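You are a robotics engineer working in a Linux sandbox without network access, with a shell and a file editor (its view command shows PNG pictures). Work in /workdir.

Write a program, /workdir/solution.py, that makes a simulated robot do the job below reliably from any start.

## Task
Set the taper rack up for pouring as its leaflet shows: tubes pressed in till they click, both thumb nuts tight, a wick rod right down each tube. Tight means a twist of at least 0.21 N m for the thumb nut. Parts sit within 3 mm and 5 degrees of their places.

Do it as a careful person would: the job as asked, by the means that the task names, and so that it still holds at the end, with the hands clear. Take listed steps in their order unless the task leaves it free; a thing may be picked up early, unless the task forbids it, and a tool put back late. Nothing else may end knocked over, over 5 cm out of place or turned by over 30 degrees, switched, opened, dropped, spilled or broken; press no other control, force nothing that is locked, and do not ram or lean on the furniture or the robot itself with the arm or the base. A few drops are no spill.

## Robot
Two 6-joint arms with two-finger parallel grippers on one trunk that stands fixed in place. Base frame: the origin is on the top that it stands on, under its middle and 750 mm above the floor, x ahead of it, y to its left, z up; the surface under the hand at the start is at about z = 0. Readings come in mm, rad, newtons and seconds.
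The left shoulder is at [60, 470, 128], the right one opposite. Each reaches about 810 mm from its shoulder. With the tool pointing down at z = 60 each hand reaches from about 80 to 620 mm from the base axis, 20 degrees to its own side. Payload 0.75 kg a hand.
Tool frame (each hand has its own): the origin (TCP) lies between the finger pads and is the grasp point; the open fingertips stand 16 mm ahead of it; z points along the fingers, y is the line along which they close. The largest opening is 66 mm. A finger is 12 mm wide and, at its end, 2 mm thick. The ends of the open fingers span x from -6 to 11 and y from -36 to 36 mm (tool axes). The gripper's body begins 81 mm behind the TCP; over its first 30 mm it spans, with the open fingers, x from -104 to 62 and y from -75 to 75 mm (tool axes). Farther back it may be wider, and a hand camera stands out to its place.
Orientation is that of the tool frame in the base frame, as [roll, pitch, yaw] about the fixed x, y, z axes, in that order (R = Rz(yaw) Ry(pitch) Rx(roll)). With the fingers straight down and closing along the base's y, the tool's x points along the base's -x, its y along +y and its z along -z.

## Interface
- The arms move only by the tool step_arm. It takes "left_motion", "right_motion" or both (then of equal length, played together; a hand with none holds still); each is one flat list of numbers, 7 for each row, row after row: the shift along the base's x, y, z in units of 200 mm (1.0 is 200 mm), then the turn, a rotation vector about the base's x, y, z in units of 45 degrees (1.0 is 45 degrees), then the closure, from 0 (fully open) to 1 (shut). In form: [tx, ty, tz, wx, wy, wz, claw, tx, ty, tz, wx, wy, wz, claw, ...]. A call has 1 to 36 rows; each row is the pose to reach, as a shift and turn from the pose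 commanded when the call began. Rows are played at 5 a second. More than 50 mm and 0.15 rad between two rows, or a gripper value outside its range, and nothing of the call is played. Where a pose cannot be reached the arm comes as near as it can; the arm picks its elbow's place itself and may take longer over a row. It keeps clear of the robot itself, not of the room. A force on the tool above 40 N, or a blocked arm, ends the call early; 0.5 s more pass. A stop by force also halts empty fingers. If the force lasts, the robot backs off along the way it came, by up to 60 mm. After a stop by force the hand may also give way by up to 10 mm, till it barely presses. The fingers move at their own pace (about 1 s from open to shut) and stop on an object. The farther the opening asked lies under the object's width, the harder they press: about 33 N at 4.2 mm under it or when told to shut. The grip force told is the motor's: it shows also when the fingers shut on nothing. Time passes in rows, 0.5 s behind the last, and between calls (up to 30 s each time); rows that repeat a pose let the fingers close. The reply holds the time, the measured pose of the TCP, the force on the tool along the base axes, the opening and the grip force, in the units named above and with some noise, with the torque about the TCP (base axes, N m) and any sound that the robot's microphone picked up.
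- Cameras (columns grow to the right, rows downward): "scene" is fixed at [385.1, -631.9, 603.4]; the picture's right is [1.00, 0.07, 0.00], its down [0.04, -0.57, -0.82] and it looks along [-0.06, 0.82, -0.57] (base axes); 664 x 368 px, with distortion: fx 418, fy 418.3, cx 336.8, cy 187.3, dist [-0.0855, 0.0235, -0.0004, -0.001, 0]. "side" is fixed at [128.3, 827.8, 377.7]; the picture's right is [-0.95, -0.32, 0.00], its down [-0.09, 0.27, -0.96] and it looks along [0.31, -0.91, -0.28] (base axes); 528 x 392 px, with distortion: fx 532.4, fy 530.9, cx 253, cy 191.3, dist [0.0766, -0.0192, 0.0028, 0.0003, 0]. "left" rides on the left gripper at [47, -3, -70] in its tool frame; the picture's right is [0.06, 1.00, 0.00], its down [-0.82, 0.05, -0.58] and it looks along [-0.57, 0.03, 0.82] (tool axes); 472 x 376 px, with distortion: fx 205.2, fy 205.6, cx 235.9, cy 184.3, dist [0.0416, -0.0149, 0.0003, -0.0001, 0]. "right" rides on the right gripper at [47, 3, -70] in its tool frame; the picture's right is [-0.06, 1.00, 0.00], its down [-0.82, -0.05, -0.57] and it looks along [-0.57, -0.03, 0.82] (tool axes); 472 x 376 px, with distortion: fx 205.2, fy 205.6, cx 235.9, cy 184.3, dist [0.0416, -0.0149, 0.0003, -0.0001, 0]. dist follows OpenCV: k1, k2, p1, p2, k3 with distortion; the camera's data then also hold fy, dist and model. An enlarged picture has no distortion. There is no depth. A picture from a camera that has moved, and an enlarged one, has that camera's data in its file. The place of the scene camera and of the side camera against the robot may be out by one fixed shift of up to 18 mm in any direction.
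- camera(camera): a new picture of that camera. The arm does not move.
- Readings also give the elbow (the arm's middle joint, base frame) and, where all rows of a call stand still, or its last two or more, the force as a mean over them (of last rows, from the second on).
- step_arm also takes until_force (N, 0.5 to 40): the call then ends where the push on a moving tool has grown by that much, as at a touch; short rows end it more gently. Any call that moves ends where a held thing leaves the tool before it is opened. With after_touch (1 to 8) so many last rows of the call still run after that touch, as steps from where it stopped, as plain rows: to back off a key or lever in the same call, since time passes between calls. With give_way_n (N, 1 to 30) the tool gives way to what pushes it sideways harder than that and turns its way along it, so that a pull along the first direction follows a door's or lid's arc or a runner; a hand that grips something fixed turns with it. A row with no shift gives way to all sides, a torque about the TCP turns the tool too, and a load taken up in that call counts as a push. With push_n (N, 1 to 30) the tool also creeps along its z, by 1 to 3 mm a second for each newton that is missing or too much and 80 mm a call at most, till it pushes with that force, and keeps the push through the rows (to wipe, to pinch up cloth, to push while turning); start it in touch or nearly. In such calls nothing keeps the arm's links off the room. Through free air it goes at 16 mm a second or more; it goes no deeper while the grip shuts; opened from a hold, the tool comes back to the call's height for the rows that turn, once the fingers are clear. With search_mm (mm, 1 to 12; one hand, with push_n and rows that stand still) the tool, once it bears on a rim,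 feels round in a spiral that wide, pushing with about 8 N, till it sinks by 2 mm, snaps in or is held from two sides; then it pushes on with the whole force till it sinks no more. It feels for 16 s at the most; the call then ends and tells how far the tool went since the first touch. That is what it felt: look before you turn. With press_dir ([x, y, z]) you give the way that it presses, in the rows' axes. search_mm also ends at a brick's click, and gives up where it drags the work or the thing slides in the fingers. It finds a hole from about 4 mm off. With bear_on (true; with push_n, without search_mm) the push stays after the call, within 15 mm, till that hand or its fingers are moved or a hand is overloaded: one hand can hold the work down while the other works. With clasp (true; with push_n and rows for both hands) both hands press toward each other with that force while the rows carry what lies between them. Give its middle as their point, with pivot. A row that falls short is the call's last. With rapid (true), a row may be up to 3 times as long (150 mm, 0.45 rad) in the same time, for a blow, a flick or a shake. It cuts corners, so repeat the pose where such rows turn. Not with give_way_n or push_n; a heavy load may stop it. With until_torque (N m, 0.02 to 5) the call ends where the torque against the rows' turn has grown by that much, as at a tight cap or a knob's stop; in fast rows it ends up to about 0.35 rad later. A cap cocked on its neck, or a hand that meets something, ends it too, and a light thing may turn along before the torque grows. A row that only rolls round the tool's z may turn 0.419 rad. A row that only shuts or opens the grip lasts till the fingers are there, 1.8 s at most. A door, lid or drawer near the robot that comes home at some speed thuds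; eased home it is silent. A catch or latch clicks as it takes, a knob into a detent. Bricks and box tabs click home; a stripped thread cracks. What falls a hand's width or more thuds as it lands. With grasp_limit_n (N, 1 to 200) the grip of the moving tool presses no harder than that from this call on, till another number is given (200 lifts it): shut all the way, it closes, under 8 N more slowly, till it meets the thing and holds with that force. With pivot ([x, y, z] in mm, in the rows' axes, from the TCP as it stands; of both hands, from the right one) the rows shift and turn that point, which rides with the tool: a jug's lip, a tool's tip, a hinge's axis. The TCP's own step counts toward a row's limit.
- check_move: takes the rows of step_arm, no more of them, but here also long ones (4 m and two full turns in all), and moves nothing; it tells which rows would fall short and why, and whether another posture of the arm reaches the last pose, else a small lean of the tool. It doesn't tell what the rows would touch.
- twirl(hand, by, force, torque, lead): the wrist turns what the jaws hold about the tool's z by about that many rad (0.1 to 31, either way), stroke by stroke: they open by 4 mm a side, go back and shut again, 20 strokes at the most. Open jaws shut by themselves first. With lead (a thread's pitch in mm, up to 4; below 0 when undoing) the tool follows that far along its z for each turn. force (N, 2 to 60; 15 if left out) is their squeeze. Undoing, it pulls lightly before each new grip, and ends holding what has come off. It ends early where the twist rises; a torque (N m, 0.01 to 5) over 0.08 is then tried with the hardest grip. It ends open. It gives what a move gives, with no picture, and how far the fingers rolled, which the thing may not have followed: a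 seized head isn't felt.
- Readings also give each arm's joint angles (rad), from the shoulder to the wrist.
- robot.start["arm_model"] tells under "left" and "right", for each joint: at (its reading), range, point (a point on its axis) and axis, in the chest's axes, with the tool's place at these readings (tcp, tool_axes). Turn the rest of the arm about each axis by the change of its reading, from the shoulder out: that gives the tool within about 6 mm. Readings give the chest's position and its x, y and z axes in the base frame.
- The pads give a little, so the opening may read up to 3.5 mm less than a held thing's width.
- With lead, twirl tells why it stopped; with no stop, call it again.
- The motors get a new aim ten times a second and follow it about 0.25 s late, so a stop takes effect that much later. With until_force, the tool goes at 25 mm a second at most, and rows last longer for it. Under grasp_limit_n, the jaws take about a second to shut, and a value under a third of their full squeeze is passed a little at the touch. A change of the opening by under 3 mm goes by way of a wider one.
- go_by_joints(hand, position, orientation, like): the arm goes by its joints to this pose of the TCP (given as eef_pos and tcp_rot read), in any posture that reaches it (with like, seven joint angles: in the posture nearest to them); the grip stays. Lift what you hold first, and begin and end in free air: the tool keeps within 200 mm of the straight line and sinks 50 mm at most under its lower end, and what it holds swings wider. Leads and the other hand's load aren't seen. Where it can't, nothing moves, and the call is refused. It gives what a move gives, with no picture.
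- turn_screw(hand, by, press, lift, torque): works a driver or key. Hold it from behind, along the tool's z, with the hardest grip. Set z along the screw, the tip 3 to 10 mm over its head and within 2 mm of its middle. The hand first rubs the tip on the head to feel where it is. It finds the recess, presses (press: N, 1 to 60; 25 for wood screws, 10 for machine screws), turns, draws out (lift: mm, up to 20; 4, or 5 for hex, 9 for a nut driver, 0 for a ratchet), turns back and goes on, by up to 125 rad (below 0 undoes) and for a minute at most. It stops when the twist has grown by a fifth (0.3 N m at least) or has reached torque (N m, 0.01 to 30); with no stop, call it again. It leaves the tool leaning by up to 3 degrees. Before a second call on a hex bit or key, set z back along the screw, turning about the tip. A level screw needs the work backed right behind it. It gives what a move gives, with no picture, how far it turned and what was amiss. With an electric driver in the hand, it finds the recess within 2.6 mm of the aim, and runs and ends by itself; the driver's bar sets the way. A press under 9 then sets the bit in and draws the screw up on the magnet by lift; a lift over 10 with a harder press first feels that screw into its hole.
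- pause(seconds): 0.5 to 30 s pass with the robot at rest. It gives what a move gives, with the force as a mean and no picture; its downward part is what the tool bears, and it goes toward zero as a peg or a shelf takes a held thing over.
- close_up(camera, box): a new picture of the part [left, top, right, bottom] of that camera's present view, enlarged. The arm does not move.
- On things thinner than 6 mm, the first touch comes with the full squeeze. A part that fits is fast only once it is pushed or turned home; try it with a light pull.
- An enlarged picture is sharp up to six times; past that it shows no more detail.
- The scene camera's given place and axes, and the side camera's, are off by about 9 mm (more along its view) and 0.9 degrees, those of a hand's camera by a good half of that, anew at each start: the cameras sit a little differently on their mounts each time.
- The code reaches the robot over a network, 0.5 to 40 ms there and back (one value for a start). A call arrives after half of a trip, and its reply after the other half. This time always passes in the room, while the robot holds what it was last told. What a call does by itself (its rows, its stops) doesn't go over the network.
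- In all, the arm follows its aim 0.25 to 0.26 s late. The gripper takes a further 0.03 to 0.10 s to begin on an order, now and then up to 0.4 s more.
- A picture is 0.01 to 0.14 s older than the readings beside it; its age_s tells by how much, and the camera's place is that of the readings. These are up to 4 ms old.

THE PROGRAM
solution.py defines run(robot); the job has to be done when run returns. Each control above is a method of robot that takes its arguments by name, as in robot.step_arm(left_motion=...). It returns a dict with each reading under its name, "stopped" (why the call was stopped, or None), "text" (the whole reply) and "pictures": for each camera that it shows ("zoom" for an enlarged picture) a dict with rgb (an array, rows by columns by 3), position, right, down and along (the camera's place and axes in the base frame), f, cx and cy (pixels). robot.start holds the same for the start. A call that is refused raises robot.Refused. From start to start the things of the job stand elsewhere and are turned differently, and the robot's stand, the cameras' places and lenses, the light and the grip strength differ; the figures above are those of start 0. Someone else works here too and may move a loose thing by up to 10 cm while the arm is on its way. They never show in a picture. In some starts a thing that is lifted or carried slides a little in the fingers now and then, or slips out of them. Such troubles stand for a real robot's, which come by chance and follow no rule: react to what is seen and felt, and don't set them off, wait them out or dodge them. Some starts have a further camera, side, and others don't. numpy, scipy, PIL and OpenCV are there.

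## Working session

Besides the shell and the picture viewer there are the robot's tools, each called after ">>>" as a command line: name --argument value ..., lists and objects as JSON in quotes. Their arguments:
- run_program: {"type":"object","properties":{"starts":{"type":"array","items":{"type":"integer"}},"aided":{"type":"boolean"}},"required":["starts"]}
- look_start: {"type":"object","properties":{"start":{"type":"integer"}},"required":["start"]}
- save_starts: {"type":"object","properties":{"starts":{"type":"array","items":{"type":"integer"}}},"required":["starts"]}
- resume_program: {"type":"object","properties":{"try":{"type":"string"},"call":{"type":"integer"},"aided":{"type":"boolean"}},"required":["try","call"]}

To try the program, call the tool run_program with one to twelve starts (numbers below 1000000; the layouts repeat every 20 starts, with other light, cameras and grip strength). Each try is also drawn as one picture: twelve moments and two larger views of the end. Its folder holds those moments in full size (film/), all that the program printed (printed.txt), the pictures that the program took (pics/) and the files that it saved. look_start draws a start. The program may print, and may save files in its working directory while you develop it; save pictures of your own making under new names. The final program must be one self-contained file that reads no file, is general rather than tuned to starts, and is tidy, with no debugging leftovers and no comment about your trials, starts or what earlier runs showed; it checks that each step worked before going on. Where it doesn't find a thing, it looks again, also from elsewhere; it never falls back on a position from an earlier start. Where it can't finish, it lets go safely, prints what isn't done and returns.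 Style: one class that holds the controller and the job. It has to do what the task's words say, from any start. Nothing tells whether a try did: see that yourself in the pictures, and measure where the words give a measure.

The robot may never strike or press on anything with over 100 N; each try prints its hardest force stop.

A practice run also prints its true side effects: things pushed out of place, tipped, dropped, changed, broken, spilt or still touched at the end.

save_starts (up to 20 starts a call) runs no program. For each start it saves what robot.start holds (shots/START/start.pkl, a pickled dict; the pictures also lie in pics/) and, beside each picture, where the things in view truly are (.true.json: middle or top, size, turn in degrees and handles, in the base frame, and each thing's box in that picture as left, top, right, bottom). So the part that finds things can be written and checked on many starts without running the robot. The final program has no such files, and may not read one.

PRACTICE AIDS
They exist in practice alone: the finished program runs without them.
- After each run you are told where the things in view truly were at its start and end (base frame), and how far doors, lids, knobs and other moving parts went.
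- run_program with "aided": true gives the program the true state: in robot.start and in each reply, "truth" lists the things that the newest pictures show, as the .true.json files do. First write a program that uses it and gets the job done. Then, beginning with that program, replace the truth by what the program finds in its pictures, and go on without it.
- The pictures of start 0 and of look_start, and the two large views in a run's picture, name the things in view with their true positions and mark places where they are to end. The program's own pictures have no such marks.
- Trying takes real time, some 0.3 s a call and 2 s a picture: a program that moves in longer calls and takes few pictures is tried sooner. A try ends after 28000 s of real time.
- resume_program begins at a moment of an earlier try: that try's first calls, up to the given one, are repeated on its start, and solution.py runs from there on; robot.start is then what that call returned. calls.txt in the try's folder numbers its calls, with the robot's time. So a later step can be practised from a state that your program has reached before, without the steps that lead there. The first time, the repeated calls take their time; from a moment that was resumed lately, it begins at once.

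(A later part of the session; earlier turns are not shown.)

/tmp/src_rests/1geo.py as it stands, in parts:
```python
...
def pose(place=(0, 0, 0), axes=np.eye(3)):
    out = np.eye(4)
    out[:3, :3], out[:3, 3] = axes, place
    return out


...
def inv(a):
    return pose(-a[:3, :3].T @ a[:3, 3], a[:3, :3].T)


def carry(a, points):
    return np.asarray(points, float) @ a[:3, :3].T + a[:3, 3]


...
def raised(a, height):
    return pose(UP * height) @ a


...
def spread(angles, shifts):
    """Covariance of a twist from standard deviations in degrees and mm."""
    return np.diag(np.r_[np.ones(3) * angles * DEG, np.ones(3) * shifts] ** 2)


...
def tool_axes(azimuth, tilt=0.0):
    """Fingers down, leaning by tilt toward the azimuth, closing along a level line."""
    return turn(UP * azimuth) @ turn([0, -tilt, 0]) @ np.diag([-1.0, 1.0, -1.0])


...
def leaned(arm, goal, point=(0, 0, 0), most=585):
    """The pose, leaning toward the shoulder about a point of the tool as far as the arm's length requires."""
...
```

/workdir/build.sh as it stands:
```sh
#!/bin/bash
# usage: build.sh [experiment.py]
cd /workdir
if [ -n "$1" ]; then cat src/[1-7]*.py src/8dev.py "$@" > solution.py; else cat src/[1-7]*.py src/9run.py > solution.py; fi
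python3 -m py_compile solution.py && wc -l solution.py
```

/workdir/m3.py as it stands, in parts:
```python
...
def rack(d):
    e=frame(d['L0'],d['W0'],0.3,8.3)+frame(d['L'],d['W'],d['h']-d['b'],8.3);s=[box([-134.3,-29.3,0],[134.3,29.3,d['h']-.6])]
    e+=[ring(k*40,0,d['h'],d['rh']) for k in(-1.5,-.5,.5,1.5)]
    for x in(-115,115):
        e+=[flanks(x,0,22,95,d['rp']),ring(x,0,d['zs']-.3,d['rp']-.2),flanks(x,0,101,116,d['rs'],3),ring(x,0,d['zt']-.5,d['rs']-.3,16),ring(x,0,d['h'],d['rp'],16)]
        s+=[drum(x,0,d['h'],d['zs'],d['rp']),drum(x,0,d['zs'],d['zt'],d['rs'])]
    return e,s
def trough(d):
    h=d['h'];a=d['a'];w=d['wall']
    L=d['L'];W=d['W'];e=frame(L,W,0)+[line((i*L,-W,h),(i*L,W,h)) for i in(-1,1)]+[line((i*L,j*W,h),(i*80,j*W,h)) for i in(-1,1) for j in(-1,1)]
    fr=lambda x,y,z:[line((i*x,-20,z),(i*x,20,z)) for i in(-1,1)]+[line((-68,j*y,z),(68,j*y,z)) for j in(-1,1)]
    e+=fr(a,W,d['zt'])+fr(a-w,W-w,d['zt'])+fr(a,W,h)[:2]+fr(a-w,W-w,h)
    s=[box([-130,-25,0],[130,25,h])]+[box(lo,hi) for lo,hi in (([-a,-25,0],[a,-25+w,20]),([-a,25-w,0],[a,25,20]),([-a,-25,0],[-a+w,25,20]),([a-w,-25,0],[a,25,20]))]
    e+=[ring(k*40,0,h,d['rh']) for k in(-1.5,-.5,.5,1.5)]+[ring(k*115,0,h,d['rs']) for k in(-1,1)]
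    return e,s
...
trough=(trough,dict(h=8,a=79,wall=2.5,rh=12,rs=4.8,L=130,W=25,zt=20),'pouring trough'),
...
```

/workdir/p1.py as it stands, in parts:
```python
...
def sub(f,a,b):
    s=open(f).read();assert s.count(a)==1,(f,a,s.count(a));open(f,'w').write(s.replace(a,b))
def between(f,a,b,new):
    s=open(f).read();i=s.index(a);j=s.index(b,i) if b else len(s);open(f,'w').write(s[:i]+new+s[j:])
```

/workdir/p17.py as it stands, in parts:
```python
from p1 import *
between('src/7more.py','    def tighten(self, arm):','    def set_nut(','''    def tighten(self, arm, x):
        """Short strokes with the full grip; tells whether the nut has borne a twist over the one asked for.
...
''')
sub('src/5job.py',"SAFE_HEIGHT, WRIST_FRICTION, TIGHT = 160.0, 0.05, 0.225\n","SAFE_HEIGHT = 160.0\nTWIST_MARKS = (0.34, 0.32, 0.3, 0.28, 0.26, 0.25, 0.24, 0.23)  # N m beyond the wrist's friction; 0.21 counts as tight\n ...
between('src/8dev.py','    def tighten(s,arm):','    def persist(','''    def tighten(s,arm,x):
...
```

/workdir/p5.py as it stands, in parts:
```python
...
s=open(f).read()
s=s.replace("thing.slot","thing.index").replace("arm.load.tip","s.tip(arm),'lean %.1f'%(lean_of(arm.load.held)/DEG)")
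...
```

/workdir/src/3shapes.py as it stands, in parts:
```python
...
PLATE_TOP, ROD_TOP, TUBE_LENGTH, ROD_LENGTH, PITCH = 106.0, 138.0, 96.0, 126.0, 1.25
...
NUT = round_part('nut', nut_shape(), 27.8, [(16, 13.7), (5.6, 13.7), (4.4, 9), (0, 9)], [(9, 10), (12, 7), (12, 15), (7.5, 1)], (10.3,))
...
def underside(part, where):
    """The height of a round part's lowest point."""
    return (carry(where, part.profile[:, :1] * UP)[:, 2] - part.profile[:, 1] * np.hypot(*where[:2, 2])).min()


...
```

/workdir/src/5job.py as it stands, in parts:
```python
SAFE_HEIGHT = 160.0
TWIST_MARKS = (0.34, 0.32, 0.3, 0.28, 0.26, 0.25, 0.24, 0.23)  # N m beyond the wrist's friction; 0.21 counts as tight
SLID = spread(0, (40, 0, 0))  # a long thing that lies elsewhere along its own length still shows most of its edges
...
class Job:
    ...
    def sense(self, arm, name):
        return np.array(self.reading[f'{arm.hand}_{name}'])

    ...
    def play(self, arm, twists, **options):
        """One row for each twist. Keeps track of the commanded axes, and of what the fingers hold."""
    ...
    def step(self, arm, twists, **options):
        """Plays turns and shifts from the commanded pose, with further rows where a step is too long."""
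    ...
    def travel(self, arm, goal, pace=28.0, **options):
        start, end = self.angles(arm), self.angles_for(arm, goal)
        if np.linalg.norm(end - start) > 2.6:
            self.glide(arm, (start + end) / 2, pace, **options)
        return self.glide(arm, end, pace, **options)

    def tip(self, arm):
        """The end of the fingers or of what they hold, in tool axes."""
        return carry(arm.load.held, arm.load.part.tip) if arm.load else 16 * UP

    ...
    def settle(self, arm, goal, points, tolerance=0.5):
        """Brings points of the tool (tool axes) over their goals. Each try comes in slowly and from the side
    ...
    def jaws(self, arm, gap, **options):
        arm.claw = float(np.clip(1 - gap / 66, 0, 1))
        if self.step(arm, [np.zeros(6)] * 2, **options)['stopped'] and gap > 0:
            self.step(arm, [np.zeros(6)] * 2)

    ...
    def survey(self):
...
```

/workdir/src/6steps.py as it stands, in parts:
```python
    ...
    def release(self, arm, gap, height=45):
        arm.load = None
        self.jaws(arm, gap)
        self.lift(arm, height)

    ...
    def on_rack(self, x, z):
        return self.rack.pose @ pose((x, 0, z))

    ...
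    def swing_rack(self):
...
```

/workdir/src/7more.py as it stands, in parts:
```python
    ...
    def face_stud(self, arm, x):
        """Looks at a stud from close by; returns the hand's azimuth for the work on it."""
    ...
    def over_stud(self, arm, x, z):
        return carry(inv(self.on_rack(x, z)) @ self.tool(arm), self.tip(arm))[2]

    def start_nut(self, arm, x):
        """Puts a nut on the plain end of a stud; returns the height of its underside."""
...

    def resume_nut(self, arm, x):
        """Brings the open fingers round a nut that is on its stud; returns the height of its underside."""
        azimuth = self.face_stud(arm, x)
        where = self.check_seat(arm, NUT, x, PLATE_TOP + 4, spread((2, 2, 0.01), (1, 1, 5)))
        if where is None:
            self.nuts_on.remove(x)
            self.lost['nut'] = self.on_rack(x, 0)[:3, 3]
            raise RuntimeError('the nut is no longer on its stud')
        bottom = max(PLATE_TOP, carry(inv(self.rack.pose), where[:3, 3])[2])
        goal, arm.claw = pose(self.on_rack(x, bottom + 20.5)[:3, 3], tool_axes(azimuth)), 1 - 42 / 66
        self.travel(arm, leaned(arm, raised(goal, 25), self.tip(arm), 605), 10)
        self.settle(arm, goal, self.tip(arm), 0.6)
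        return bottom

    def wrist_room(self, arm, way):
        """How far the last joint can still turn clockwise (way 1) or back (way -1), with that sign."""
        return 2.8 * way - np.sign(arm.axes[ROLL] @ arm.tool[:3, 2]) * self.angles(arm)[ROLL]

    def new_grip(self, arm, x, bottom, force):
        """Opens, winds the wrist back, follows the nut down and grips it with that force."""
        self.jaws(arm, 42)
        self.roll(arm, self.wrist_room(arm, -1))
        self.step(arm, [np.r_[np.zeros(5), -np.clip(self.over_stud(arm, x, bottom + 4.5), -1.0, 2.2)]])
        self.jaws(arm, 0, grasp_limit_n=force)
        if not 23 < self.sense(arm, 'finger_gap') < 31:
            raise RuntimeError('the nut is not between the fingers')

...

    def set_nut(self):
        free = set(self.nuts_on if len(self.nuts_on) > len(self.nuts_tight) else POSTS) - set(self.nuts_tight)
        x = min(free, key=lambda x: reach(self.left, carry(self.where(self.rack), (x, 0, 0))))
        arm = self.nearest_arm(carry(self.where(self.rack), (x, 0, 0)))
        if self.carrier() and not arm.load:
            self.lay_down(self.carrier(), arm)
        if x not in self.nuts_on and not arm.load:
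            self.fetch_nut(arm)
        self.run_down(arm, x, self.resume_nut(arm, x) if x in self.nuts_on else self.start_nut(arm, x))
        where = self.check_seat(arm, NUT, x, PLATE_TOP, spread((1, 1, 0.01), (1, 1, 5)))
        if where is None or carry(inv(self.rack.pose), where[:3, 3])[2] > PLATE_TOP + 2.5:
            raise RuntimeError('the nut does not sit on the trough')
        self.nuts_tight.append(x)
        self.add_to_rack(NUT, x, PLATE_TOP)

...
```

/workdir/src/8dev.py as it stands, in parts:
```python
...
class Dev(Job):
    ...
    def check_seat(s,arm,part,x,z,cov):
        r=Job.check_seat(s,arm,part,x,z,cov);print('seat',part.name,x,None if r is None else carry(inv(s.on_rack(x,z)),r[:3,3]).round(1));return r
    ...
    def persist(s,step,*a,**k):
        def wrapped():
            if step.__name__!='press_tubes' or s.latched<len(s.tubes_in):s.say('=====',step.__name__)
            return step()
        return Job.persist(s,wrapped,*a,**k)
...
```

```bash
cd /workdir && cat src/1geo.py && cat lib.py && cat tw.py && ls runs | tail -30 && ls shots
```

```text
"""Sets up the taper rack: tubes, pouring trough, thumb nuts and wick rods, by hand camera and touch."""
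import itertools
from types import SimpleNamespace

import cv2
import numpy as np
from scipy.spatial.transform import Rotation

UP = np.array([0.0, 0.0, 1.0])
DEG = np.pi / 180


# Rigid poses are 4 x 4 matrices in mm; a twist is a rotation vector followed by a shift.

def turn(vector):
    return cv2.Rodrigues(np.array(vector, float))[0]


def turn_of(matrix):
    return Rotation.from_matrix(matrix).as_rotvec()


def pose(place=(0, 0, 0), axes=np.eye(3)):
    out = np.eye(4)
    out[:3, :3], out[:3, 3] = axes, place
    return out


def pose_of(place, axes):
    """A pose from a place and three rounded axis directions."""
    return pose(place, turn(turn_of(np.array(axes, float).T)))


def flat(x, y, yaw=0.0, z=0.0):
    return pose((x, y, z), turn(UP * yaw))


def along(place, axis):
    """A pose whose z is this direction."""
    return pose(place, turn(UP * heading(axis)) @ turn([0, np.arccos(np.clip(axis[2], -1, 1)), 0]))


def inv(a):
    return pose(-a[:3, :3].T @ a[:3, 3], a[:3, :3].T)


def carry(a, points):
    return np.asarray(points, float) @ a[:3, :3].T + a[:3, 3]


def twisted(twist):
    return pose(twist[3:], turn(twist[:3]))


def twist_of(a):
    return np.r_[turn_of(a[:3, :3]), a[:3, 3]]


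def apart(a, b):
    """The turn and shift, in base axes, that bring pose a to pose b."""
    return np.r_[turn_of(b[:3, :3] @ a[:3, :3].T), b[:3, 3] - a[:3, 3]]


def nudged(a, twist):
    return pose(a[:3, 3] + twist[3:], turn(twist[:3]) @ a[:3, :3])


def raised(a, height):
    return pose(UP * height) @ a


def adjoint(a):
    out = np.kron(np.eye(2), a[:3, :3])
    out[3:, :3] = np.cross(a[:3, 3], a[:3, :3].T).T
    return out


def spread(angles, shifts):
    """Covariance of a twist from standard deviations in degrees and mm."""
    return np.diag(np.r_[np.ones(3) * angles * DEG, np.ones(3) * shifts] ** 2)


def about(point, cov):
    """The covariance of a pose, from that of the same pose taken at one of its points."""
    return adjoint(pose(point)) @ cov @ adjoint(pose(point)).T


def unit(v):
    return v / (np.linalg.norm(v, axis=-1, keepdims=True) + 1e-12)


def wrap(angle, period=2 * np.pi):
    return (angle + period / 2) % period - period / 2


def heading(v):
    return np.arctan2(v[1], v[0])


def tool_axes(azimuth, tilt=0.0):
    """Fingers down, leaning by tilt toward the azimuth, closing along a level line."""
    return turn(UP * azimuth) @ turn([0, -tilt, 0]) @ np.diag([-1.0, 1.0, -1.0])


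def lean_of(held):
    """The tilt of the tool at which a part that lies like this in the fingers is upright."""
    return np.arctan2(-held[0, 2], -held[2, 2])


# The arm: its joints, and how the true joint angles differ from the read ones.

JOINTS, SHOULDER, ELBOW, WRIST, ROLL = [0, 1, 3, 4, 5, 6], 1, 2, 4, 5
FLAW_SPREAD = np.array([0.4, 1.2, 2.0, 2.5, 2.5, 1.5, 0.7, 2.0, 1.5, 1.5]) * DEG


def arm_of(start, hand):
    model, chest = start['arm_model'][hand], pose_of(start['chest position'], start['chest axes'])
    points = carry(chest, model['point'])[JOINTS]
    return SimpleNamespace(hand=hand, rest=np.array(model['at'])[JOINTS], limits=np.array(model['range'])[JOINTS],
                           points=points, shoulder=points[1], tool=chest @ pose_of(model['tcp'], model['tool_axes']),
                           axes=unit(np.array(model['axis'])[JOINTS] @ chest[:3, :3].T))


def forward(arm, angles):
    """The tool's pose and, in columns, the turn and shift that each joint gives it."""
    link, axes, points = np.eye(4), [], []
    for point, axis, change in zip(arm.points, arm.axes, angles - arm.rest):
        axes.append(link[:3, :3] @ axis)
        points.append(carry(link, point))
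        swing = turn(axis * change)
        link = link @ pose(point - swing @ point, swing)
    tool = link @ arm.tool
    return tool, np.c_[axes, np.cross(axes, tool[:3, 3] - points)].T


def flaw_effects(jacobian):
    """Joint errors per flaw: an offset for each joint, and a sag under the arm's weight for four."""
    return np.c_[np.eye(6), np.diag(jacobian[5] / 500)[:, 1:5]]


def dead_band(jacobian):
    """How far friction leaves each joint behind its command; the shoulder's grows with the arm's overhang."""
    return np.array([2.2, 0.032 * abs(jacobian[5, 1]), 6.5, 3.3, 3.5, 1.0]) * 1e-3


def solve(arm, goal, angles):
    """Joint angles for a tool pose, and by how much they miss it."""
    scale = np.array([200, 200, 200, 1, 1, 1])
    for _ in range(40):
        tool, jacobian = forward(arm, angles)
        miss, jacobian = apart(tool, goal) * scale, jacobian * scale[:, None]
        step = np.linalg.solve(jacobian.T @ jacobian + 50 * np.eye(6), jacobian.T @ miss)
        if np.abs(step).max() < 2e-5:
            break
        angles = np.clip(angles + step * min(1, 0.4 / np.abs(step).max()), *(arm.limits + (0.1, -0.1)).T)
    return angles, np.abs(miss).max()


def stretch(arm, goal):
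    """Distance from the shoulder to the wrist for a tool pose."""
    return np.linalg.norm(goal[:3, 3] - 200 * goal[:3, 2] - arm.shoulder)


def bearing(arm, point):
    return heading(point - arm.shoulder)


def reach(arm, points):
    """Level distance from the shoulder to each point."""
    return np.linalg.norm(np.asarray(points)[..., :2] - arm.shoulder[:2], axis=-1)


def leaned(arm, goal, point=(0, 0, 0), most=585):
    """The pose, leaning toward the shoulder about a point of the tool as far as the arm's length requires."""
    pivot = pose(carry(goal, point))
    axis = turn(UP * bearing(arm, pivot[:3, 3])) @ (0, -1, 0)
    for angle in np.arange(0, 60) * DEG:
        there = pivot @ pose(axes=turn(axis * angle)) @ inv(pivot) @ goal
        if stretch(arm, there) < most:
            break
    return there


def posture(arm, goal):
    """Elbow-up joint angles for a tool pose, and by how much they miss it."""
    toward, sense = bearing(arm, goal[:3, 3] - 200 * goal[:3, 2]), np.sign(arm.axes[0, 2])
    roll = wrap(heading(goal[:3, 1]) - np.pi / 2 - toward)
    return solve(arm, goal, np.array([toward * sense, 0.2, 1.4, 0, 1.4, -roll * sense]))
import pickle,time,glob,sys,json
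exec(compile(''.join(open(_f).read() for _f in sorted(glob.glob('/workdir/src/[1-7]*.py'))),'src','exec'))
from mont import mont
np.set_printoptions(precision=2,suppress=True,linewidth=200)
def gam(p,g=.7):return np.ascontiguousarray((255*(p['rgb'][:,:,::-1]/255.)**g).astype('u1'))
def rd(r,h):return pose(r[h+'_eef_pos'],Rotation.from_euler('xyz',r[h+'_tcp_rot']).as_matrix())
def load(run):return pickle.load(open(f'/workdir/runs/{run}/log.pkl','rb')),pickle.load(open(f'/workdir/runs/{run}/pics.pkl','rb'))
def load(run):
    P=pickle.load(open(f'/workdir/runs/{run}/pics.pkl','rb'))
    for p in P:
        if p['rgb'].ndim<3:p['rgb']=cv2.imdecode(p['rgb'],1)
    return pickle.load(open(f'/workdir/runs/{run}/log.pkl','rb')),P
def shot_of(p):
    s=dict(p,image=p['rgb'].astype('f4'),zoom=p['f']/205.2);s['mask']=finger_mask(s,p['mount'],p['r'][p['hand']+'_finger_gap']);return s
def draw(p,items,s=2):
    im=cv2.resize(gam(p,.65),None,fx=s,fy=s,interpolation=cv2.INTER_CUBIC)
    for (shape,seen,bl),col in zip(items,[(0,255,0),(255,0,255),(255,255,0),(0,0,255),(0,255,255)]*9):
        X=carry(seen,visible_edges(shape,seen,bl)[0]);X=X[in_view(p,X)]
        for u in pixels(p,X):cv2.circle(im,(int(round((u[0]+.5)*s-.5)),int(round((u[1]+.5)*s-.5))),1,col,-1)
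    cv2.putText(im,str(p['n']),(5,25),0,.9,(0,255,255),2);return im
def show(run,ns,cols=3,w=620,out='pics/m.png'):
    L,P=load(run);F=pickle.load(open(f'/workdir/runs/{run}/fits.pkl','rb'))
    return [draw(shot_of(p),[(f['shape'],f['seen'],f['blockers']) for f in F if p['n'] in f['ns']]) if 'mount' in p else gam(p) for p in P if p['n'] in ns]
def ofit(shape,e,cov,shots,bl=()):
    rng=np.random.default_rng(0)
    st=[e]+search(shape,e,cov,shots[0],bl,rng);b=max((refine(shape,x,e,cov,shots[:1],bl) for x in st),key=lambda f:f[1])
    return refine(shape,b[0],e,cov,shots,bl)
def tune(mk,x0,cases,steps=(.5,.25,.1)):
    x=np.array(x0,float);sc=lambda x:np.mean([refine(mk(*x),st,e,c,sh,bl)[1] for st,e,c,sh,bl in cases]);b=sc(x);print('start',b)
    for d in steps:
        for _ in range(4):
            imp=0
            for i in range(len(x)):
                for sg in(1,-1):
                    y=x.copy();y[i]+=sg*d;v=sc(y)
                    if v>b+1e-4:x,b,imp=y,v,1
            if not imp:break
    print(x,b);return x
def trace(run,a,b,h):
    for l in pickle.load(open(f'/workdir/runs/{run}/log.pkl','rb')):
        r=l['r'];m=l['kw'].get(h+'_motion')
        if a<=l['n']<=b and m:print(l['n'],len(m)//7,np.array(m[-7:-4])*200,'%.2f'%m[-1],r[h+'_eef_pos'],r[h+'_ft_force'],r[h+'_finger_gap'],r[h+'_joint angles'],r.get('heard') or '',r.get('stopped') or '',[k for k in r if not k.startswith(('left_','right_','chest','text','stopped','clock','heard','left j','right j'))])
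import pickle,sys,numpy as np
for run in sys.argv[1:]:
    L=pickle.load(open(f'runs/{run}/log.pkl','rb'));print(run)
    for l in L:
        r=l['r'];kw=l['kw']
        for h in('left','right'):
            m=kw.get(h+'_motion')
            if m is None:continue
            m=np.reshape(m,(-1,7));ang=m[-1,5]*np.pi/4
            if 'until_torque' in kw or (len(m)==5 and abs(abs(ang)-.04)<.003 and np.abs(m[:,:3]).max()==0) or kw.get('grasp_limit_n')==200 and r[h+'_eef_pos'][2]>110 and 23<r[h+'_finger_gap']<30 and r[h+'_eef_pos'][2]<150:
                p=np.array(r[h+'_eef_pos'])
                t=[(t['yaw'],t['centre'][2]) for t in r.get('truth',[]) if t['name']=='thumb nut' and np.linalg.norm(np.array(t['centre'])-p)<40]
                k=[t['yaw'] for t in r.get('truth',[]) if t['name']=='rack base']
                print(l['n'],h,'T' if 'until_torque' in kw else 'G' if 'grasp_limit_n' in kw else ' ','roll %.1f'%np.degrees(r[h+'_joint angles'][6]),'Mz',r[h+'_moment'][2],'gap',r[h+'_finger_gap'],'grip',r[h+'_gripper_force'],'nut',t,'rack',k,(r['stopped'] or '')[:20])
018_start21
018_start26
018_start30
018_start32
018_start33
018_start35
019_start17
019_start3
020_start1
020_start5
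020_start8
021_start5
021_start8
022_start5
022_start8
023_start5
023_start8
024_start5
024_start8
025_start14
025_start18
025_start19
025_start46
025_start50
025_start52
026_start52
027_start18
027_start52
028_start0
028_start52
0
1
10
11
12
13
14
15
16
17
18
19
2
3
4
5
6
7
8
9
```

```bash
cd /workdir && cat runs/028_start52/out.txt | grep -v "TRUE\|  spot" | sed -n '/set_nut/,$p' | cut -c1-210 | head -150
```

```text
#85 t160 ===== set_nut
#88 t164 locate left nut True 0.71 [125.04 148.69  -0.27] moved [-0.02 -0.   -0.26  0.26 -0.48 -0.15]
#93 t172   settle 2 [ 0.39 -0.72  1.47] stretch 352 tilt 0
#95 t176   grasp miss [ 0.25 -0.23  0.49  1.27  2.09 -0.94] held [-1.65 -0.11 19.11]
#96 t178   lift 45 [ 0.03  0.13 -0.33 -0.33 -1.6  44.88] gap 26.3 grip 22.4 F [-0.2  0.2 -3.6]
#101 t185 locate left rack True 0.72 [366.71  66.13  96.49] moved [-0.15 -0.04  0.11  1.18  2.76  0.42]
#102 t185   load 0.71 [ 0.3  -0.48  0.    0.22  0.18 -0.05] tip [-1.52  0.14 19.17] lean 0.1
#105 t193   settle 2 [-0.06 -0.18 -0.46] stretch 463 tilt 0
#106 t196    step_arm STOP stopped in row 14 (left hand): until_force HEARD None
#106 t196   sink (14, 6, 0.8) [ 1.2  -0.23 -8.11] F [-1.5  0.5 -0.3] latched 0
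#106 t196   over stud 118.0 [-0.53 -1.1  -4.58]
#108 t200    stroke 3.7 roll -160 [97.0, 84.0] F [ 5.3 -4.1 -3. ] M [ 0.02 -0.04  0.02] gap 26.6
#110 t205   over stud 117.3 [ 0.72  2.81 -0.21]
#113 t211    stroke 5.6 roll -160 [97.0, 144.0] F [ 3.9 -4.8  1.2] M [-0.04 -0.07  0.06] gap 27.0
#115 t216   over stud 116.2 [-0.26  3.    0.5 ]
#118 t221    stroke 5.6 roll -160 [97.0, 179.0] F [ 4.1 -3.1  1.2] M [0.   0.03 0.05] gap 27.0
#120 t226   over stud 115.0 [-0.33  3.33  0.81]
#123 t232    stroke 5.6 roll -160 [97.0, -127.0] F [ 3.  -2.4  0. ] M [0.03 0.04 0.04] gap 26.8
#125 t236   over stud 113.9 [0.15 1.73 1.91]
#128 t242    stroke 5.6 roll -160 [97.0, -86.0] F [ 2.8 -2.3  1. ] M [-0.1  -0.12  0.03] gap 27.5
#130 t246   over stud 112.8 [-0.18  1.74  0.81]
#133 t252    stroke 5.6 roll -160 [97.0, -37.0] F [ 3.2 -1.5  0. ] M [-0.11 -0.12 -0.02] gap 26.6
#135 t257   over stud 111.7 [-0.17  1.96  1.62]
#138 t263    stroke 5.6 roll -160 [97.0, 7.0] F [ 3.8 -2.1  0.2] M [-0.01  0.    0.01] gap 27.6
#140 t267   over stud 110.6 [-0.35  2.8   1.85]
#143 t273    step_arm STOP stopped in row 9 (left hand): the torque grew by the amount asked HEARD None
#143 t273    stroke 5.6 roll 3 [97.0, -120.0] F [-2.2  2.5  2.6] M [ 0.01 -0.07 -0.04] gap 26.8
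#145 t276   over stud 110.5 [0.64 1.5  2.18]
#148 t279    stroke 0.8 roll 118 [97.0, -146.0] F [ 0.3 -0.8  2.5] M [0.02 0.04 0.28] gap 27.0
#150 t281   over stud 110.5 [0.67 1.7  1.19]
#153 t285    stroke 0.8 roll 116 [97.0, -147.0] F [ 0.6 -2.1  2.6] M [0.08 0.01 0.23] gap 26.7
#155 t287   over stud 110.5 [ 0.56  1.12 -1.02]
#158 t291    stroke 0.8 roll 116 [97.0, -147.0] F [-0.3 -0.3 -0.5] M [-0.12 -0.2   0.23] gap 26.9
#160 t293   over stud 110.5 [0.48 2.65 0.4 ]
#163 t297    stroke 0.8 roll 117 [97.0, -147.0] F [ 1.4 -3.5  3.4] M [0.11 0.04 0.25] gap 26.8
#165 t299   over stud 110.5 [-1.16  1.04 -0.15]
#168 t302    step_arm STOP stopped in row 4 (left hand): the torque grew by the amount asked HEARD None
#168 t302    stroke 0.8 roll 145 [97.0, -147.0] F [-0.6  0.3  0.7] M [ 0.06 -0.02 -0.04] gap 27.0
twist 0.26 True
#170 t304    stroke 1.0 roll 88 [97.0, -147.0] F [-1.7  0.7 -0.3] M [0.05 0.02 0.  ] gap 41.9
  > undo roll 89.1 Mz -0.08 gap 26.5 grip 21.5 z 126.5 [(-147.0, 114.0)] [97.0]  
  > undo roll 91.2 Mz -0.16 gap 26.5 grip 21.7 z 126.5 [(-147.0, 114.0)] [97.0]  
  > undo roll 93.2 Mz -0.2 gap 26.7 grip 22.4 z 126.5 [(-147.0, 114.0)] [97.0]  
  > undo roll 95.5 Mz -0.18 gap 26.8 grip 21.9 z 126.5 [(-146.0, 114.0)] [97.0]  
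  > undo roll 97.6 Mz -0.19 gap 26.8 grip 22.2 z 126.5 [(-145.0, 114.0)] [97.0]  
  > undo roll 100.0 Mz -0.16 gap 26.6 grip 21.9 z 126.5 [(-144.0, 114.0)] [97.0]  
  > undo roll 102.3 Mz -0.14 gap 26.6 grip 21.5 z 126.5 [(-142.0, 114.0)] [97.0]  
  > undo roll 105.1 Mz -0.12 gap 26.6 grip 22.0 z 126.5 [(-139.0, 114.0)] [97.0]  
  > undo roll 107.7 Mz -0.14 gap 26.6 grip 22.1 z 126.5 [(-137.0, 114.0)] [97.0]  
  > undo roll 110.1 Mz -0.1 gap 26.6 grip 22.2 z 126.5 [(-134.0, 114.0)] [97.0]  
  > undo roll 112.2 Mz -0.1 gap 26.6 grip 21.7 z 126.5 [(-132.0, 114.0)] [97.0]  
  > undo roll 115.1 Mz -0.08 gap 26.6 grip 22.0 z 126.4 [(-129.0, 114.0)] [97.0]  
  > undo roll 117.1 Mz -0.06 gap 26.6 grip 22.0 z 126.4 [(-127.0, 114.0)] [97.0]  
  > undo roll 119.8 Mz -0.04 gap 26.6 grip 22.0 z 126.4 [(-124.0, 114.0)] [97.0]  
  > undo roll 122.1 Mz -0.03 gap 26.6 grip 22.6 z 126.4 [(-122.0, 114.0)] [97.0]  
#188 t332   lift 45 [-0.38 -0.46  0.2   0.54 -0.77 50.09] gap 43.9 grip 0.0 F [ 0.7 -0.1 -2. ]
seat nut 115 [-0.8 -0.2  0.1]
#190 t332 ===== set_nut
#194 t340 locate right nut True 0.82 [ 180.27 -111.33    0.4 ] moved [ 0.01  0.06  0.06 -0.45  0.58  0.09]
#199 t349   settle 2 [0.18 0.44 1.5 ] stretch 399 tilt 0
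#201 t353   grasp miss [-0.07  0.19 -0.24 -0.11  0.02 -0.48] held [-0.4  -0.12 19.53]
#202 t355   lift 45 [ 0.19  0.04  0.15  0.5   0.83 46.11] gap 26.5 grip 22.2 F [-1.   1.  -3.5]
#207 t361 locate right rack True 0.77 [367.45  68.71  96.61] moved [-0.38  0.48 -0.52  1.02 -2.77  0.4 ]
#208 t361   load 0.71 [ 0.19 -0.29  0.    0.31  0.87  0.07] tip [-1.32 -0.13 19.46] lean -0.4
#213 t373   settle 4 [0.05 0.53 0.07] stretch 572 tilt 0
#214 t375    step_arm STOP stopped in row 7 (right hand): until_force HEARD None
#214 t375   sink (14, 6, 0.8) [-1.42 -0.39 -2.6 ] F [-0.9 -2.1 -0.4] latched 0
#214 t375   over stud 118.0 [0.2  1.44 1.47]
Trying again: the nut does not go on its stud.
#215 t376 ===== set_nut
#219 t378 locate right rack True 0.79 [367.54  69.25  96.72] moved [-0.17  0.2   0.03 -0.33 -0.53  0.74]
#220 t378   load 0.73 [ 0.27 -0.14  0.    0.1   0.14 -0.13] tip [-1.48 -0.18 19.59] lean -0.7
#223 t387   settle 2 [ 0.37 -0.39 -1.01] stretch 573 tilt 1
#224 t390    step_arm STOP stopped in row 9 (right hand): until_force HEARD None
#224 t390   sink (14, 6, 0.8) [ 0.58 -0.61 -8.31] F [-2.8 -3.9 -4.3] latched 0
#224 t390   over stud 118.0 [-1.23 -0.8  -5.32]
#226 t392    stroke 2.0 roll 160 [97.0, -98.0] F [-3.  -3.1 -1.4] M [ 0.08 -0.08 -0.02] gap 26.8
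#228 t396   over stud 117.6 [-0.52  0.34  0.71]
#231 t402    stroke 5.6 roll 160 [97.0, -58.0] F [-2.2 -3.5 -0.2] M [ 0.09 -0.07  0.04] gap 27.4
#233 t407   over stud 116.5 [-0.88  0.75 -0.27]
#236 t413    stroke 5.6 roll 160 [97.0, -14.0] F [1.4 1.1 2.5] M [-0.11  0.07  0.01] gap 27.2
#238 t417   over stud 115.4 [-0.56  0.21 -0.45]
#241 t423    stroke 5.6 roll 160 [97.0, 26.0] F [ 3.3  4.9 -1. ] M [-0.01 -0.03  0.09] gap 26.6
#243 t428   over stud 114.3 [-0.96  1.66  0.56]
#246 t434    stroke 5.6 roll 160 [97.0, 67.0] F [1.4 0.4 0.4] M [-0.02 -0.02  0.  ] gap 27.6
#248 t438   over stud 113.1 [-0.29  1.37  0.18]
#251 t444    stroke 5.6 roll 160 [97.0, 116.0] F [-0.9 -1.4  0.5] M [ 0.11 -0.09  0.03] gap 26.7
#253 t448   over stud 112.0 [-0.07  0.23  3.99]
#256 t454    stroke 5.6 roll 160 [97.0, 157.0] F [ 0.2 -1.3  0.8] M [ 0.02 -0.01  0.03] gap 27.6
#258 t459   over stud 110.9 [-0.2  0.7  1.7]
#261 t466    step_arm STOP stopped in row 14 (right hand): the torque grew by the amount asked HEARD None
#261 t466    stroke 5.6 roll 124 [97.0, -110.0] F [ 0.1  0.9 -0.7] M [ 0.05 -0.08 -0.06] gap 27.1
#263 t470   over stud 110.5 [-0.52 -0.92  0.59]
#266 t474    stroke 0.8 roll -116 [96.0, -117.0] F [-1.  -3.7 -2.4] M [ 0.27 -0.23  0.26] gap 25.6
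#268 t476   over stud 110.5 [-0.06 -0.34 -4.48]
#271 t479    stroke 0.8 roll -114 [95.0, -122.0] F [ 2.3 -3.2 -3.2] M [ 0.02 -0.05 -0.02] gap 0.0
#273 t481   over stud 110.5 [-0.69 -0.15 -4.65]
#276 t485    step_arm STOP stopped in row 3 (right hand): the torque grew by the amount asked HEARD None
#276 t485    stroke 0.8 roll -147 [94.0, -127.0] F [ 9.2 13.   4.7] M [ 0.41  0.2  -0.03] gap 2.1
twist 0.3 True
#278 t487    stroke 1.0 roll -91 [94.0, -127.0] F [-0.5 -3.1  0.1] M [ 0.1  -0.09  0.03] gap 42.2
  > undo roll -92.0 Mz -0.09 gap 25.4 grip 22.0 z 122.9 [(-127.0, 115.0)] [94.0]  
  > undo roll -94.6 Mz 0.02 gap 25.7 grip 22.4 z 122.9 [(-127.0, 115.0)] [94.0]  
  > undo roll -96.7 Mz -0.08 gap 25.2 grip 21.4 z 122.7 [(-127.0, 115.0)] [94.0]  
  > undo roll -98.8 Mz -0.06 gap 25.1 grip 21.8 z 122.6 [(-127.0, 115.0)] [94.0]  
  > undo roll -100.9 Mz -0.09 gap 24.8 grip 22.3 z 122.5 [(-127.0, 115.0)] [94.0]  
  > undo roll -103.7 Mz -0.06 gap 24.4 grip 21.5 z 122.2 [(-126.0, 114.0)] [95.0]  
  > undo roll -104.5 Mz -0.24 gap 24.3 grip 21.9 z 122.2 [(-125.0, 114.0)] [95.0]  
  > undo roll -106.2 Mz -0.37 gap 24.3 grip 22.0 z 122.2 [(-125.0, 114.0)] [95.0]  
  > undo roll -108.7 Mz -0.33 gap 24.3 grip 21.5 z 122.1 [(-123.0, 114.0)] [95.0]  
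  > undo roll -111.6 Mz -0.25 gap 24.4 grip 22.0 z 122.1 [(-120.0, 114.0)] [95.0]  
  > undo roll -114.0 Mz -0.18 gap 24.4 grip 22.2 z 122.2 [(-117.0, 114.0)] [95.0]  
  > undo roll -116.8 Mz -0.2 gap 24.4 grip 21.8 z 122.2 [(-115.0, 114.0)] [95.0]  
  > undo roll -119.3 Mz -0.15 gap 24.4 grip 22.0 z 122.0 [(-112.0, 114.0)] [95.0]  
  > undo roll -121.6 Mz -0.12 gap 24.3 grip 21.5 z 122.0 [(-110.0, 114.0)] [95.0]  
  > undo roll -124.0 Mz -0.08 gap 24.3 grip 21.9 z 121.9 [(-107.0, 114.0)] [95.0]  
#296 t515   lift 45 [ 0.56 -0.49  0.11  0.12  0.57 52.65] gap 43.6 grip 0.1 F [-4.9 -6.3 -2.3]
seat nut -115 [-2.6  3.6  5.9]
Trying again: the nut does not sit on the trough.
#299 t516 ===== set_nut
#304 t526 locate right rack True 0.75 [365.25  67.98  95.03] moved [ 0.16  0.19 -1.69 -2.12  3.59  0.59]
seat nut -115 [-0.8 -0.3 -4.7]
#311 t539   settle 4 [-0.71  0.03  0.91] stretch 564 tilt 0
#313 t542    step_arm STOP stopped in row 3 (right hand): the torque grew by the amount asked HEARD None
#313 t542    stroke 2.0 roll 67 [95.0, -102.0] F [-1.6 -1.   1.9] M [ 0.04 -0.08 -0.07] gap 27.5
#315 t546   over stud 110.5 [-1.48  0.29 -0.23]
#318 t550    stroke 0.8 roll -116 [95.0, -121.0] F [ 4.4  2.4 -0.1] M [ 0.2  -0.07  0.22] gap 26.2
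#320 t552   over stud 110.5 [-2.74 -0.12 -2.39]
#323 t556    stroke 0.8 roll -115 [95.0, -121.0] F [-1.  -0.6  0.2] M [ 0.12 -0.01  0.09] gap 26.8
#325 t558   over stud 110.5 [-2.27 -0.5  -4.37]
#328 t563    stroke 0.8 roll -115 [95.0, -121.0] F [-0.4 -1.1  0. ] M [ 0.22 -0.03  0.07] gap 26.7
#330 t565   over stud 110.5 [-2.28 -0.23 -4.17]
#333 t569    stroke 0.8 roll -115 [95.0, -121.0] F [-3.2 -4.1 -5.4] M [ 0.11 -0.04  0.08] gap 26.9
#335 t571   over stud 110.5 [-1.75 -0.17 -3.86]
#338 t574    step_arm STOP stopped in row 3 (right hand): the torque grew by the amount asked HEARD None
#338 t574    stroke 0.8 roll -139 [95.0, -122.0] F [1.1 1.3 1.2] M [ 0.    0.1  -0.07] gap 26.8
twist 0.26 True
#340 t576    stroke 1.0 roll -83 [95.0, -122.0] F [-2.9 -5.6 -1.8] M [ 0.09 -0.01 -0.03] gap 41.7
  > undo roll -83.8 Mz -0.06 gap 26.7 grip 21.7 z 124.8 [(-122.0, 114.0)] [95.0]  
  > undo roll -85.7 Mz -0.14 gap 26.8 grip 21.9 z 124.6 [(-122.0, 114.0)] [95.0]  
  > undo roll -87.8 Mz -0.21 gap 26.7 grip 22.2 z 124.6 [(-121.0, 114.0)] [95.0]  
  > undo roll -89.8 Mz -0.19 gap 26.8 grip 21.9 z 124.6 [(-121.0, 114.0)] [95.0]  
  > undo roll -92.4 Mz -0.19 gap 27.2 grip 21.9 z 124.2 [(-121.0, 114.0)] [95.0]  
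  > undo roll -94.8 Mz -0.1 gap 26.9 grip 21.9 z 124.3 [(-120.0, 114.0)] [95.0]  
  > undo roll -98.0 Mz 0.03 gap 26.5 grip 22.1 z 124.5 [(-120.0, 114.0)] [95.0]  
  > undo roll -99.3 Mz -0.15 gap 26.5 grip 22.4 z 124.4 [(-120.0, 114.0)] [95.0]  
  > undo roll -102.5 Mz -0.09 gap 26.4 grip 21.6 z 124.3 [(-120.0, 114.0)] [95.0]  
  > undo roll -104.8 Mz 0.0 gap 26.0 grip 22.2 z 124.3 [(-120.0, 114.0)] [95.0]  
  > undo roll -107.2 Mz -0.08 gap 26.0 grip 21.9 z 124.3 [(-120.0, 114.0)] [95.0]  
  > undo roll -109.2 Mz -0.14 gap 25.8 grip 21.7 z 124.2 [(-120.0, 114.0)] [95.0]  
```

```bash
cd /workdir && cat p1.py | head -20 && cp -r src old/src14 && cat > p18.py <<'EOF'
from p1 import *
f='src/7more.py'
between(f,"    def resume_nut(self, arm, x):","    def wrist_room(",'''    def resume_nut(self, arm, x, aside=0.0):
        """Brings the open fingers round a nut that is on its stud, that far along the tool's x from the wrist's axis.
        Returns the height of the nut's underside."""
        axes = tool_axes(self.face_stud(arm, x))
        where = self.check_seat(arm, NUT, x, PLATE_TOP + 3, spread((2, 2, 0.01), (1, 1, 5)))
        if where is None:
            self.nuts_on.remove(x)
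            self.lost['nut'] = self.on_rack(x, 0)[:3, 3]
            raise RuntimeError('the nut is no longer on its stud')
        bottom = max(PLATE_TOP, carry(inv(self.rack.pose), where[:3, 3])[2])
        goal, arm.claw = pose(self.on_rack(x, bottom + 19.5)[:3, 3] - aside * axes[:, 0], axes), 1 - 42 / 66
        self.travel(arm, leaned(arm, raised(goal, 25), self.tip(arm), 605), 10)
        self.settle(arm, goal, self.tip(arm), 0.6)
        return bottom

''')
between(f,"    def new_grip(self","    def set_nut(self",'''    def holds_nut(self, arm):
        return 23 < self.sense(arm, 'finger_gap') < 31

    def grip_nut(self, arm, force):
        self.jaws(arm, 0, grasp_limit_n=force)
        if not self.holds_nut(arm):
            raise RuntimeError('the nut is not between the fingers')

    def run_down(self, arm, x, bottom):
        """Spins a nut down with a light grip, stroke by stroke, till it meets the trough."""
        while True:
            self.grip_nut(arm, 10)
            angle, near = self.wrist_room(arm, 1), bottom < PLATE_TOP + 2
            stopped = self.roll(arm, angle, **({'until_torque': 0.1} if near else {}))['stopped']
            bottom -= angle * PITCH / (2 * np.pi)
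            if stopped or bottom < PLATE_TOP - 1.5:
                return self.release(arm, 44)
            self.jaws(arm, 42)
            self.roll(arm, self.wrist_room(arm, -1))
            self.step(arm, [np.r_[np.zeros(5), -np.clip(self.over_stud(arm, x, max(bottom + 4, PLATE_TOP + 4.5)), -1.0, 2.2)]])

    def tighten(self, arm, x):
        """Short strokes with the full grip and the nut in the middle of the pads, till it has borne a twist over the
        one asked for. A weak grip slips before the first marks are reached, but takes the nut a little further."""
        for mark in TWIST_MARKS:
            self.resume_nut(arm, x, PAD_MIDDLE)
            self.grip_nut(arm, 200)
            tight = self.roll(arm, 0.8, 0.21, until_torque=mark)['stopped'] and self.holds_nut(arm)
            self.release(arm, 44)
            if tight:
                return
        raise RuntimeError('the nut does not get tight')

''')
sub(f,"""else self.start_nut(arm, x))
""","""else self.start_nut(arm, x))
        self.tighten(arm, x)
""")
sub('src/5job.py',"SLID = ","PAD_MIDDLE = 2.5  # along the tool's x\nSLID = ")
sub('src/5job.py',"(0.34, 0.32, 0.3, 0.28, 0.26, 0.25, 0.24, 0.23)","(0.4, 0.36, 0.32, 0.3, 0.28, 0.26, 0.24, 0.23)")
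EOF
python3 p18.py
cat > x_tw.py <<'EOF'
def experiment(s):
    s.survey();s.swing_rack();s.persist(s.set_trough)
    def tighten(arm,x):
        Dev.tighten(s,arm,x)
        h=arm.hand
        def show(tag,r=None):
            r=r or s.reading
            p=np.array(r[h+'_eef_pos'])
            t=[(t['yaw'],t['centre'][2]) for t in r.get('truth',[]) if t['name']=='thumb nut' and np.linalg.norm(np.array(t['centre'])-p)<40]
            k=[t['yaw'] for t in r.get('truth',[]) if t['name']=='rack base']
            print('  >',tag,'roll %.1f'%np.degrees(r[h+'_joint angles'][6]),'Mz',r[h+'_moment'][2],'gap',r[h+'_finger_gap'],'grip',r[h+'_gripper_force'],'z',p[2],t,k,(r.get('stopped') or '')[:60],r.get('heard') or '')
        def roll(tag,angles,**k):
            show(tag,s.play(arm,[np.r_[arm.aim[:,2]*a,0,0,0] for a in angles],**k))
        s.resume_nut(arm,x,PAD_MIDDLE);s.jaws(arm,0)
        for i in range(12):roll('undo',[-.035,-.07,-.07,-.07,-.07])
        for i in range(26):roll('redo',[.035,.07,.07,.07,.07])
        s.release(arm,44)
    s.tighten=tighten
    s.persist(s.set_nut);s.persist(s.set_nut)
EOF
./build.sh x_tw.py
```

```text
import re
def sub(f,a,b):
    s=open(f).read();assert s.count(a)==1,(f,a,s.count(a));open(f,'w').write(s.replace(a,b))
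def between(f,a,b,new):
    s=open(f).read();i=s.index(a);j=s.index(b,i) if b else len(s);open(f,'w').write(s[:i]+new+s[j:])
2014 solution.py
```

>>> run_program --starts '[52,18]' --aided true

```text
start 52: the program ran to its end; ended at 1898 s after 1197 calls; force stops 0; side effects: none; picture: runs/029_start52/film.png
truly, at the start (base frame, mm): rack base middle [421.0, 88.0, 59.0], turned 122.0 degrees; wick rod middle [459.0, -163.0, 71.0], turned 78.0 degrees; wick rod middle [471.0, -109.0, 71.0], turned 78.0 degrees; wick rod middle [418.0, -95.0, 71.0], turned 78.0 degrees; wick rod middle [404.0, -150.0, 71.0], turned 78.0 degrees; pouring trough middle [274.0, 129.0, 10.0], turned 94.0 degrees; mould tube middle [404.0, 289.0, 59.0], turned 78.0 degrees; mould tube middle [416.0, 344.0, 59.0], turned 78.0 degrees; mould tube middle [361.0, 356.0, 59.0], turned 78.0 degrees; mould tube middle [349.0, 301.0, 59.0], turned 78.0 degrees; thumb nut middle [126.0, 146.0, 8.0], turned -152.0 degrees; thumb nut middle [181.0, -114.0, 8.0], turned 81.0 degrees; rod block middle [438.0, -129.0, 20.0], turned -102.0 degrees; tube block middle [383.0, 322.0, 11.0], turned -102.0 degrees; taper rack leaflet middle [641.0, 3.0, 133.0], turned -88.0 degrees; lantern post middle [410.0, -380.0, 69.0], turned -90.0 degrees
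truly, at the end (base frame, mm): rack base middle [373.0, 87.0, 59.0], turned 107.0 degrees; wick rod middle [459.0, -163.0, 71.0], turned 78.0 degrees; wick rod middle [471.0, -109.0, 71.0], turned 78.0 degrees; wick rod middle [418.0, -95.0, 71.0], turned 78.0 degrees; wick rod middle [404.0, -150.0, 71.0], turned 78.0 degrees; pouring trough middle [374.0, 86.0, 108.0], turned 107.0 degrees; mould tube middle [404.0, 289.0, 59.0], turned 78.0 degrees; mould tube middle [416.0, 344.0, 59.0], turned 78.0 degrees; mould tube middle [361.0, 356.0, 59.0], turned 78.0 degrees; mould tube middle [349.0, 301.0, 59.0], turned 78.0 degrees; thumb nut middle [340.0, 197.0, 114.0], turned -99.0 degrees; thumb nut middle [406.0, -24.0, 114.0], turned -16.0 degrees; rod block middle [438.0, -129.0, 20.0], turned -102.0 degrees; taper rack leaflet middle [641.0, 3.0, 133.0], turned -88.0 degrees; tube block middle [383.0, 322.0, 11.0], turned -102.0 degrees; lantern post middle [410.0, -380.0, 69.0], turned -90.0 degrees
ok | wall 2821 clock 1898 | latched | 0 | twist 0.26 None | Trying again: the nut does not sit on the trough. | Trying again: the rack was not where it had been seen. | twist 0.23 None | Trying again: the nut does not get tight. | Trying again: the hand met something in its way. | Trying again: the hand met something in its way. | Trying again: the hand met something in its way. | Trying again: the hand met something in its way. | twist 0.26 None

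start 18: the program ran to its end; ended at 977 s after 570 calls; force stops 0; side effects: none; picture: runs/029_start18/film.png
truly, at the start (base frame, mm): rack base middle [342.0, 112.0, 59.0], turned -82.0 degrees; wick rod middle [437.0, -128.0, 71.0], turned 93.0 degrees; wick rod middle [434.0, -72.0, 71.0], turned 93.0 degrees; wick rod middle [379.0, -73.0, 71.0], turned 93.0 degrees; wick rod middle [381.0, -130.0, 71.0], turned 93.0 degrees; pouring trough middle [145.0, -23.0, 10.0], turned 100.0 degrees; mould tube middle [412.0, 333.0, 59.0], turned 90.0 degrees; mould tube middle [412.0, 389.0, 59.0], turned 90.0 degrees; mould tube middle [356.0, 389.0, 59.0], turned 90.0 degrees; mould tube middle [356.0, 333.0, 59.0], turned 90.0 degrees; thumb nut middle [204.0, 221.0, 8.0], turned -168.0 degrees; thumb nut middle [232.0, 32.0, 8.0], turned 103.0 degrees; lantern post middle [420.0, -390.0, 69.0], turned -90.0 degrees; lantern post middle [360.0, -390.0, 69.0], turned -90.0 degrees; lantern post middle [420.0, -330.0, 69.0], turned -90.0 degrees; lantern post middle [360.0, -330.0, 69.0], turned -90.0 degrees
truly, at the end (base frame, mm): rack base middle [314.0, 102.0, 59.0], turned -96.0 degrees; wick rod middle [437.0, -128.0, 71.0], turned 93.0 degrees; wick rod middle [434.0, -72.0, 71.0], turned 93.0 degrees; wick rod middle [379.0, -73.0, 71.0], turned 93.0 degrees; wick rod middle [381.0, -130.0, 71.0], turned 93.0 degrees; pouring trough middle [314.0, 102.0, 108.0], turned 84.0 degrees; mould tube middle [412.0, 333.0, 59.0], turned 90.0 degrees; mould tube middle [412.0, 389.0, 59.0], turned 90.0 degrees; mould tube middle [356.0, 389.0, 59.0], turned 90.0 degrees; mould tube middle [356.0, 333.0, 59.0], turned 90.0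 degrees; thumb nut middle [326.0, 217.0, 114.0], turned -160.0 degrees; thumb nut middle [303.0, -12.0, 114.0], turned -52.0 degrees; rod block middle [408.0, -101.0, 20.0], turned -87.0 degrees; tube block middle [384.0, 361.0, 11.0], turned -90.0 degrees; taper rack leaflet middle [579.0, 139.0, 133.0], turned -89.0 degrees; lantern post middle [360.0, -330.0, 69.0], turned -90.0 degrees
ok | wall 1483 clock 977 | latched | 0 | twist 0.32 None | Trying again: the nut does not get tight. | twist 0.32 None
```

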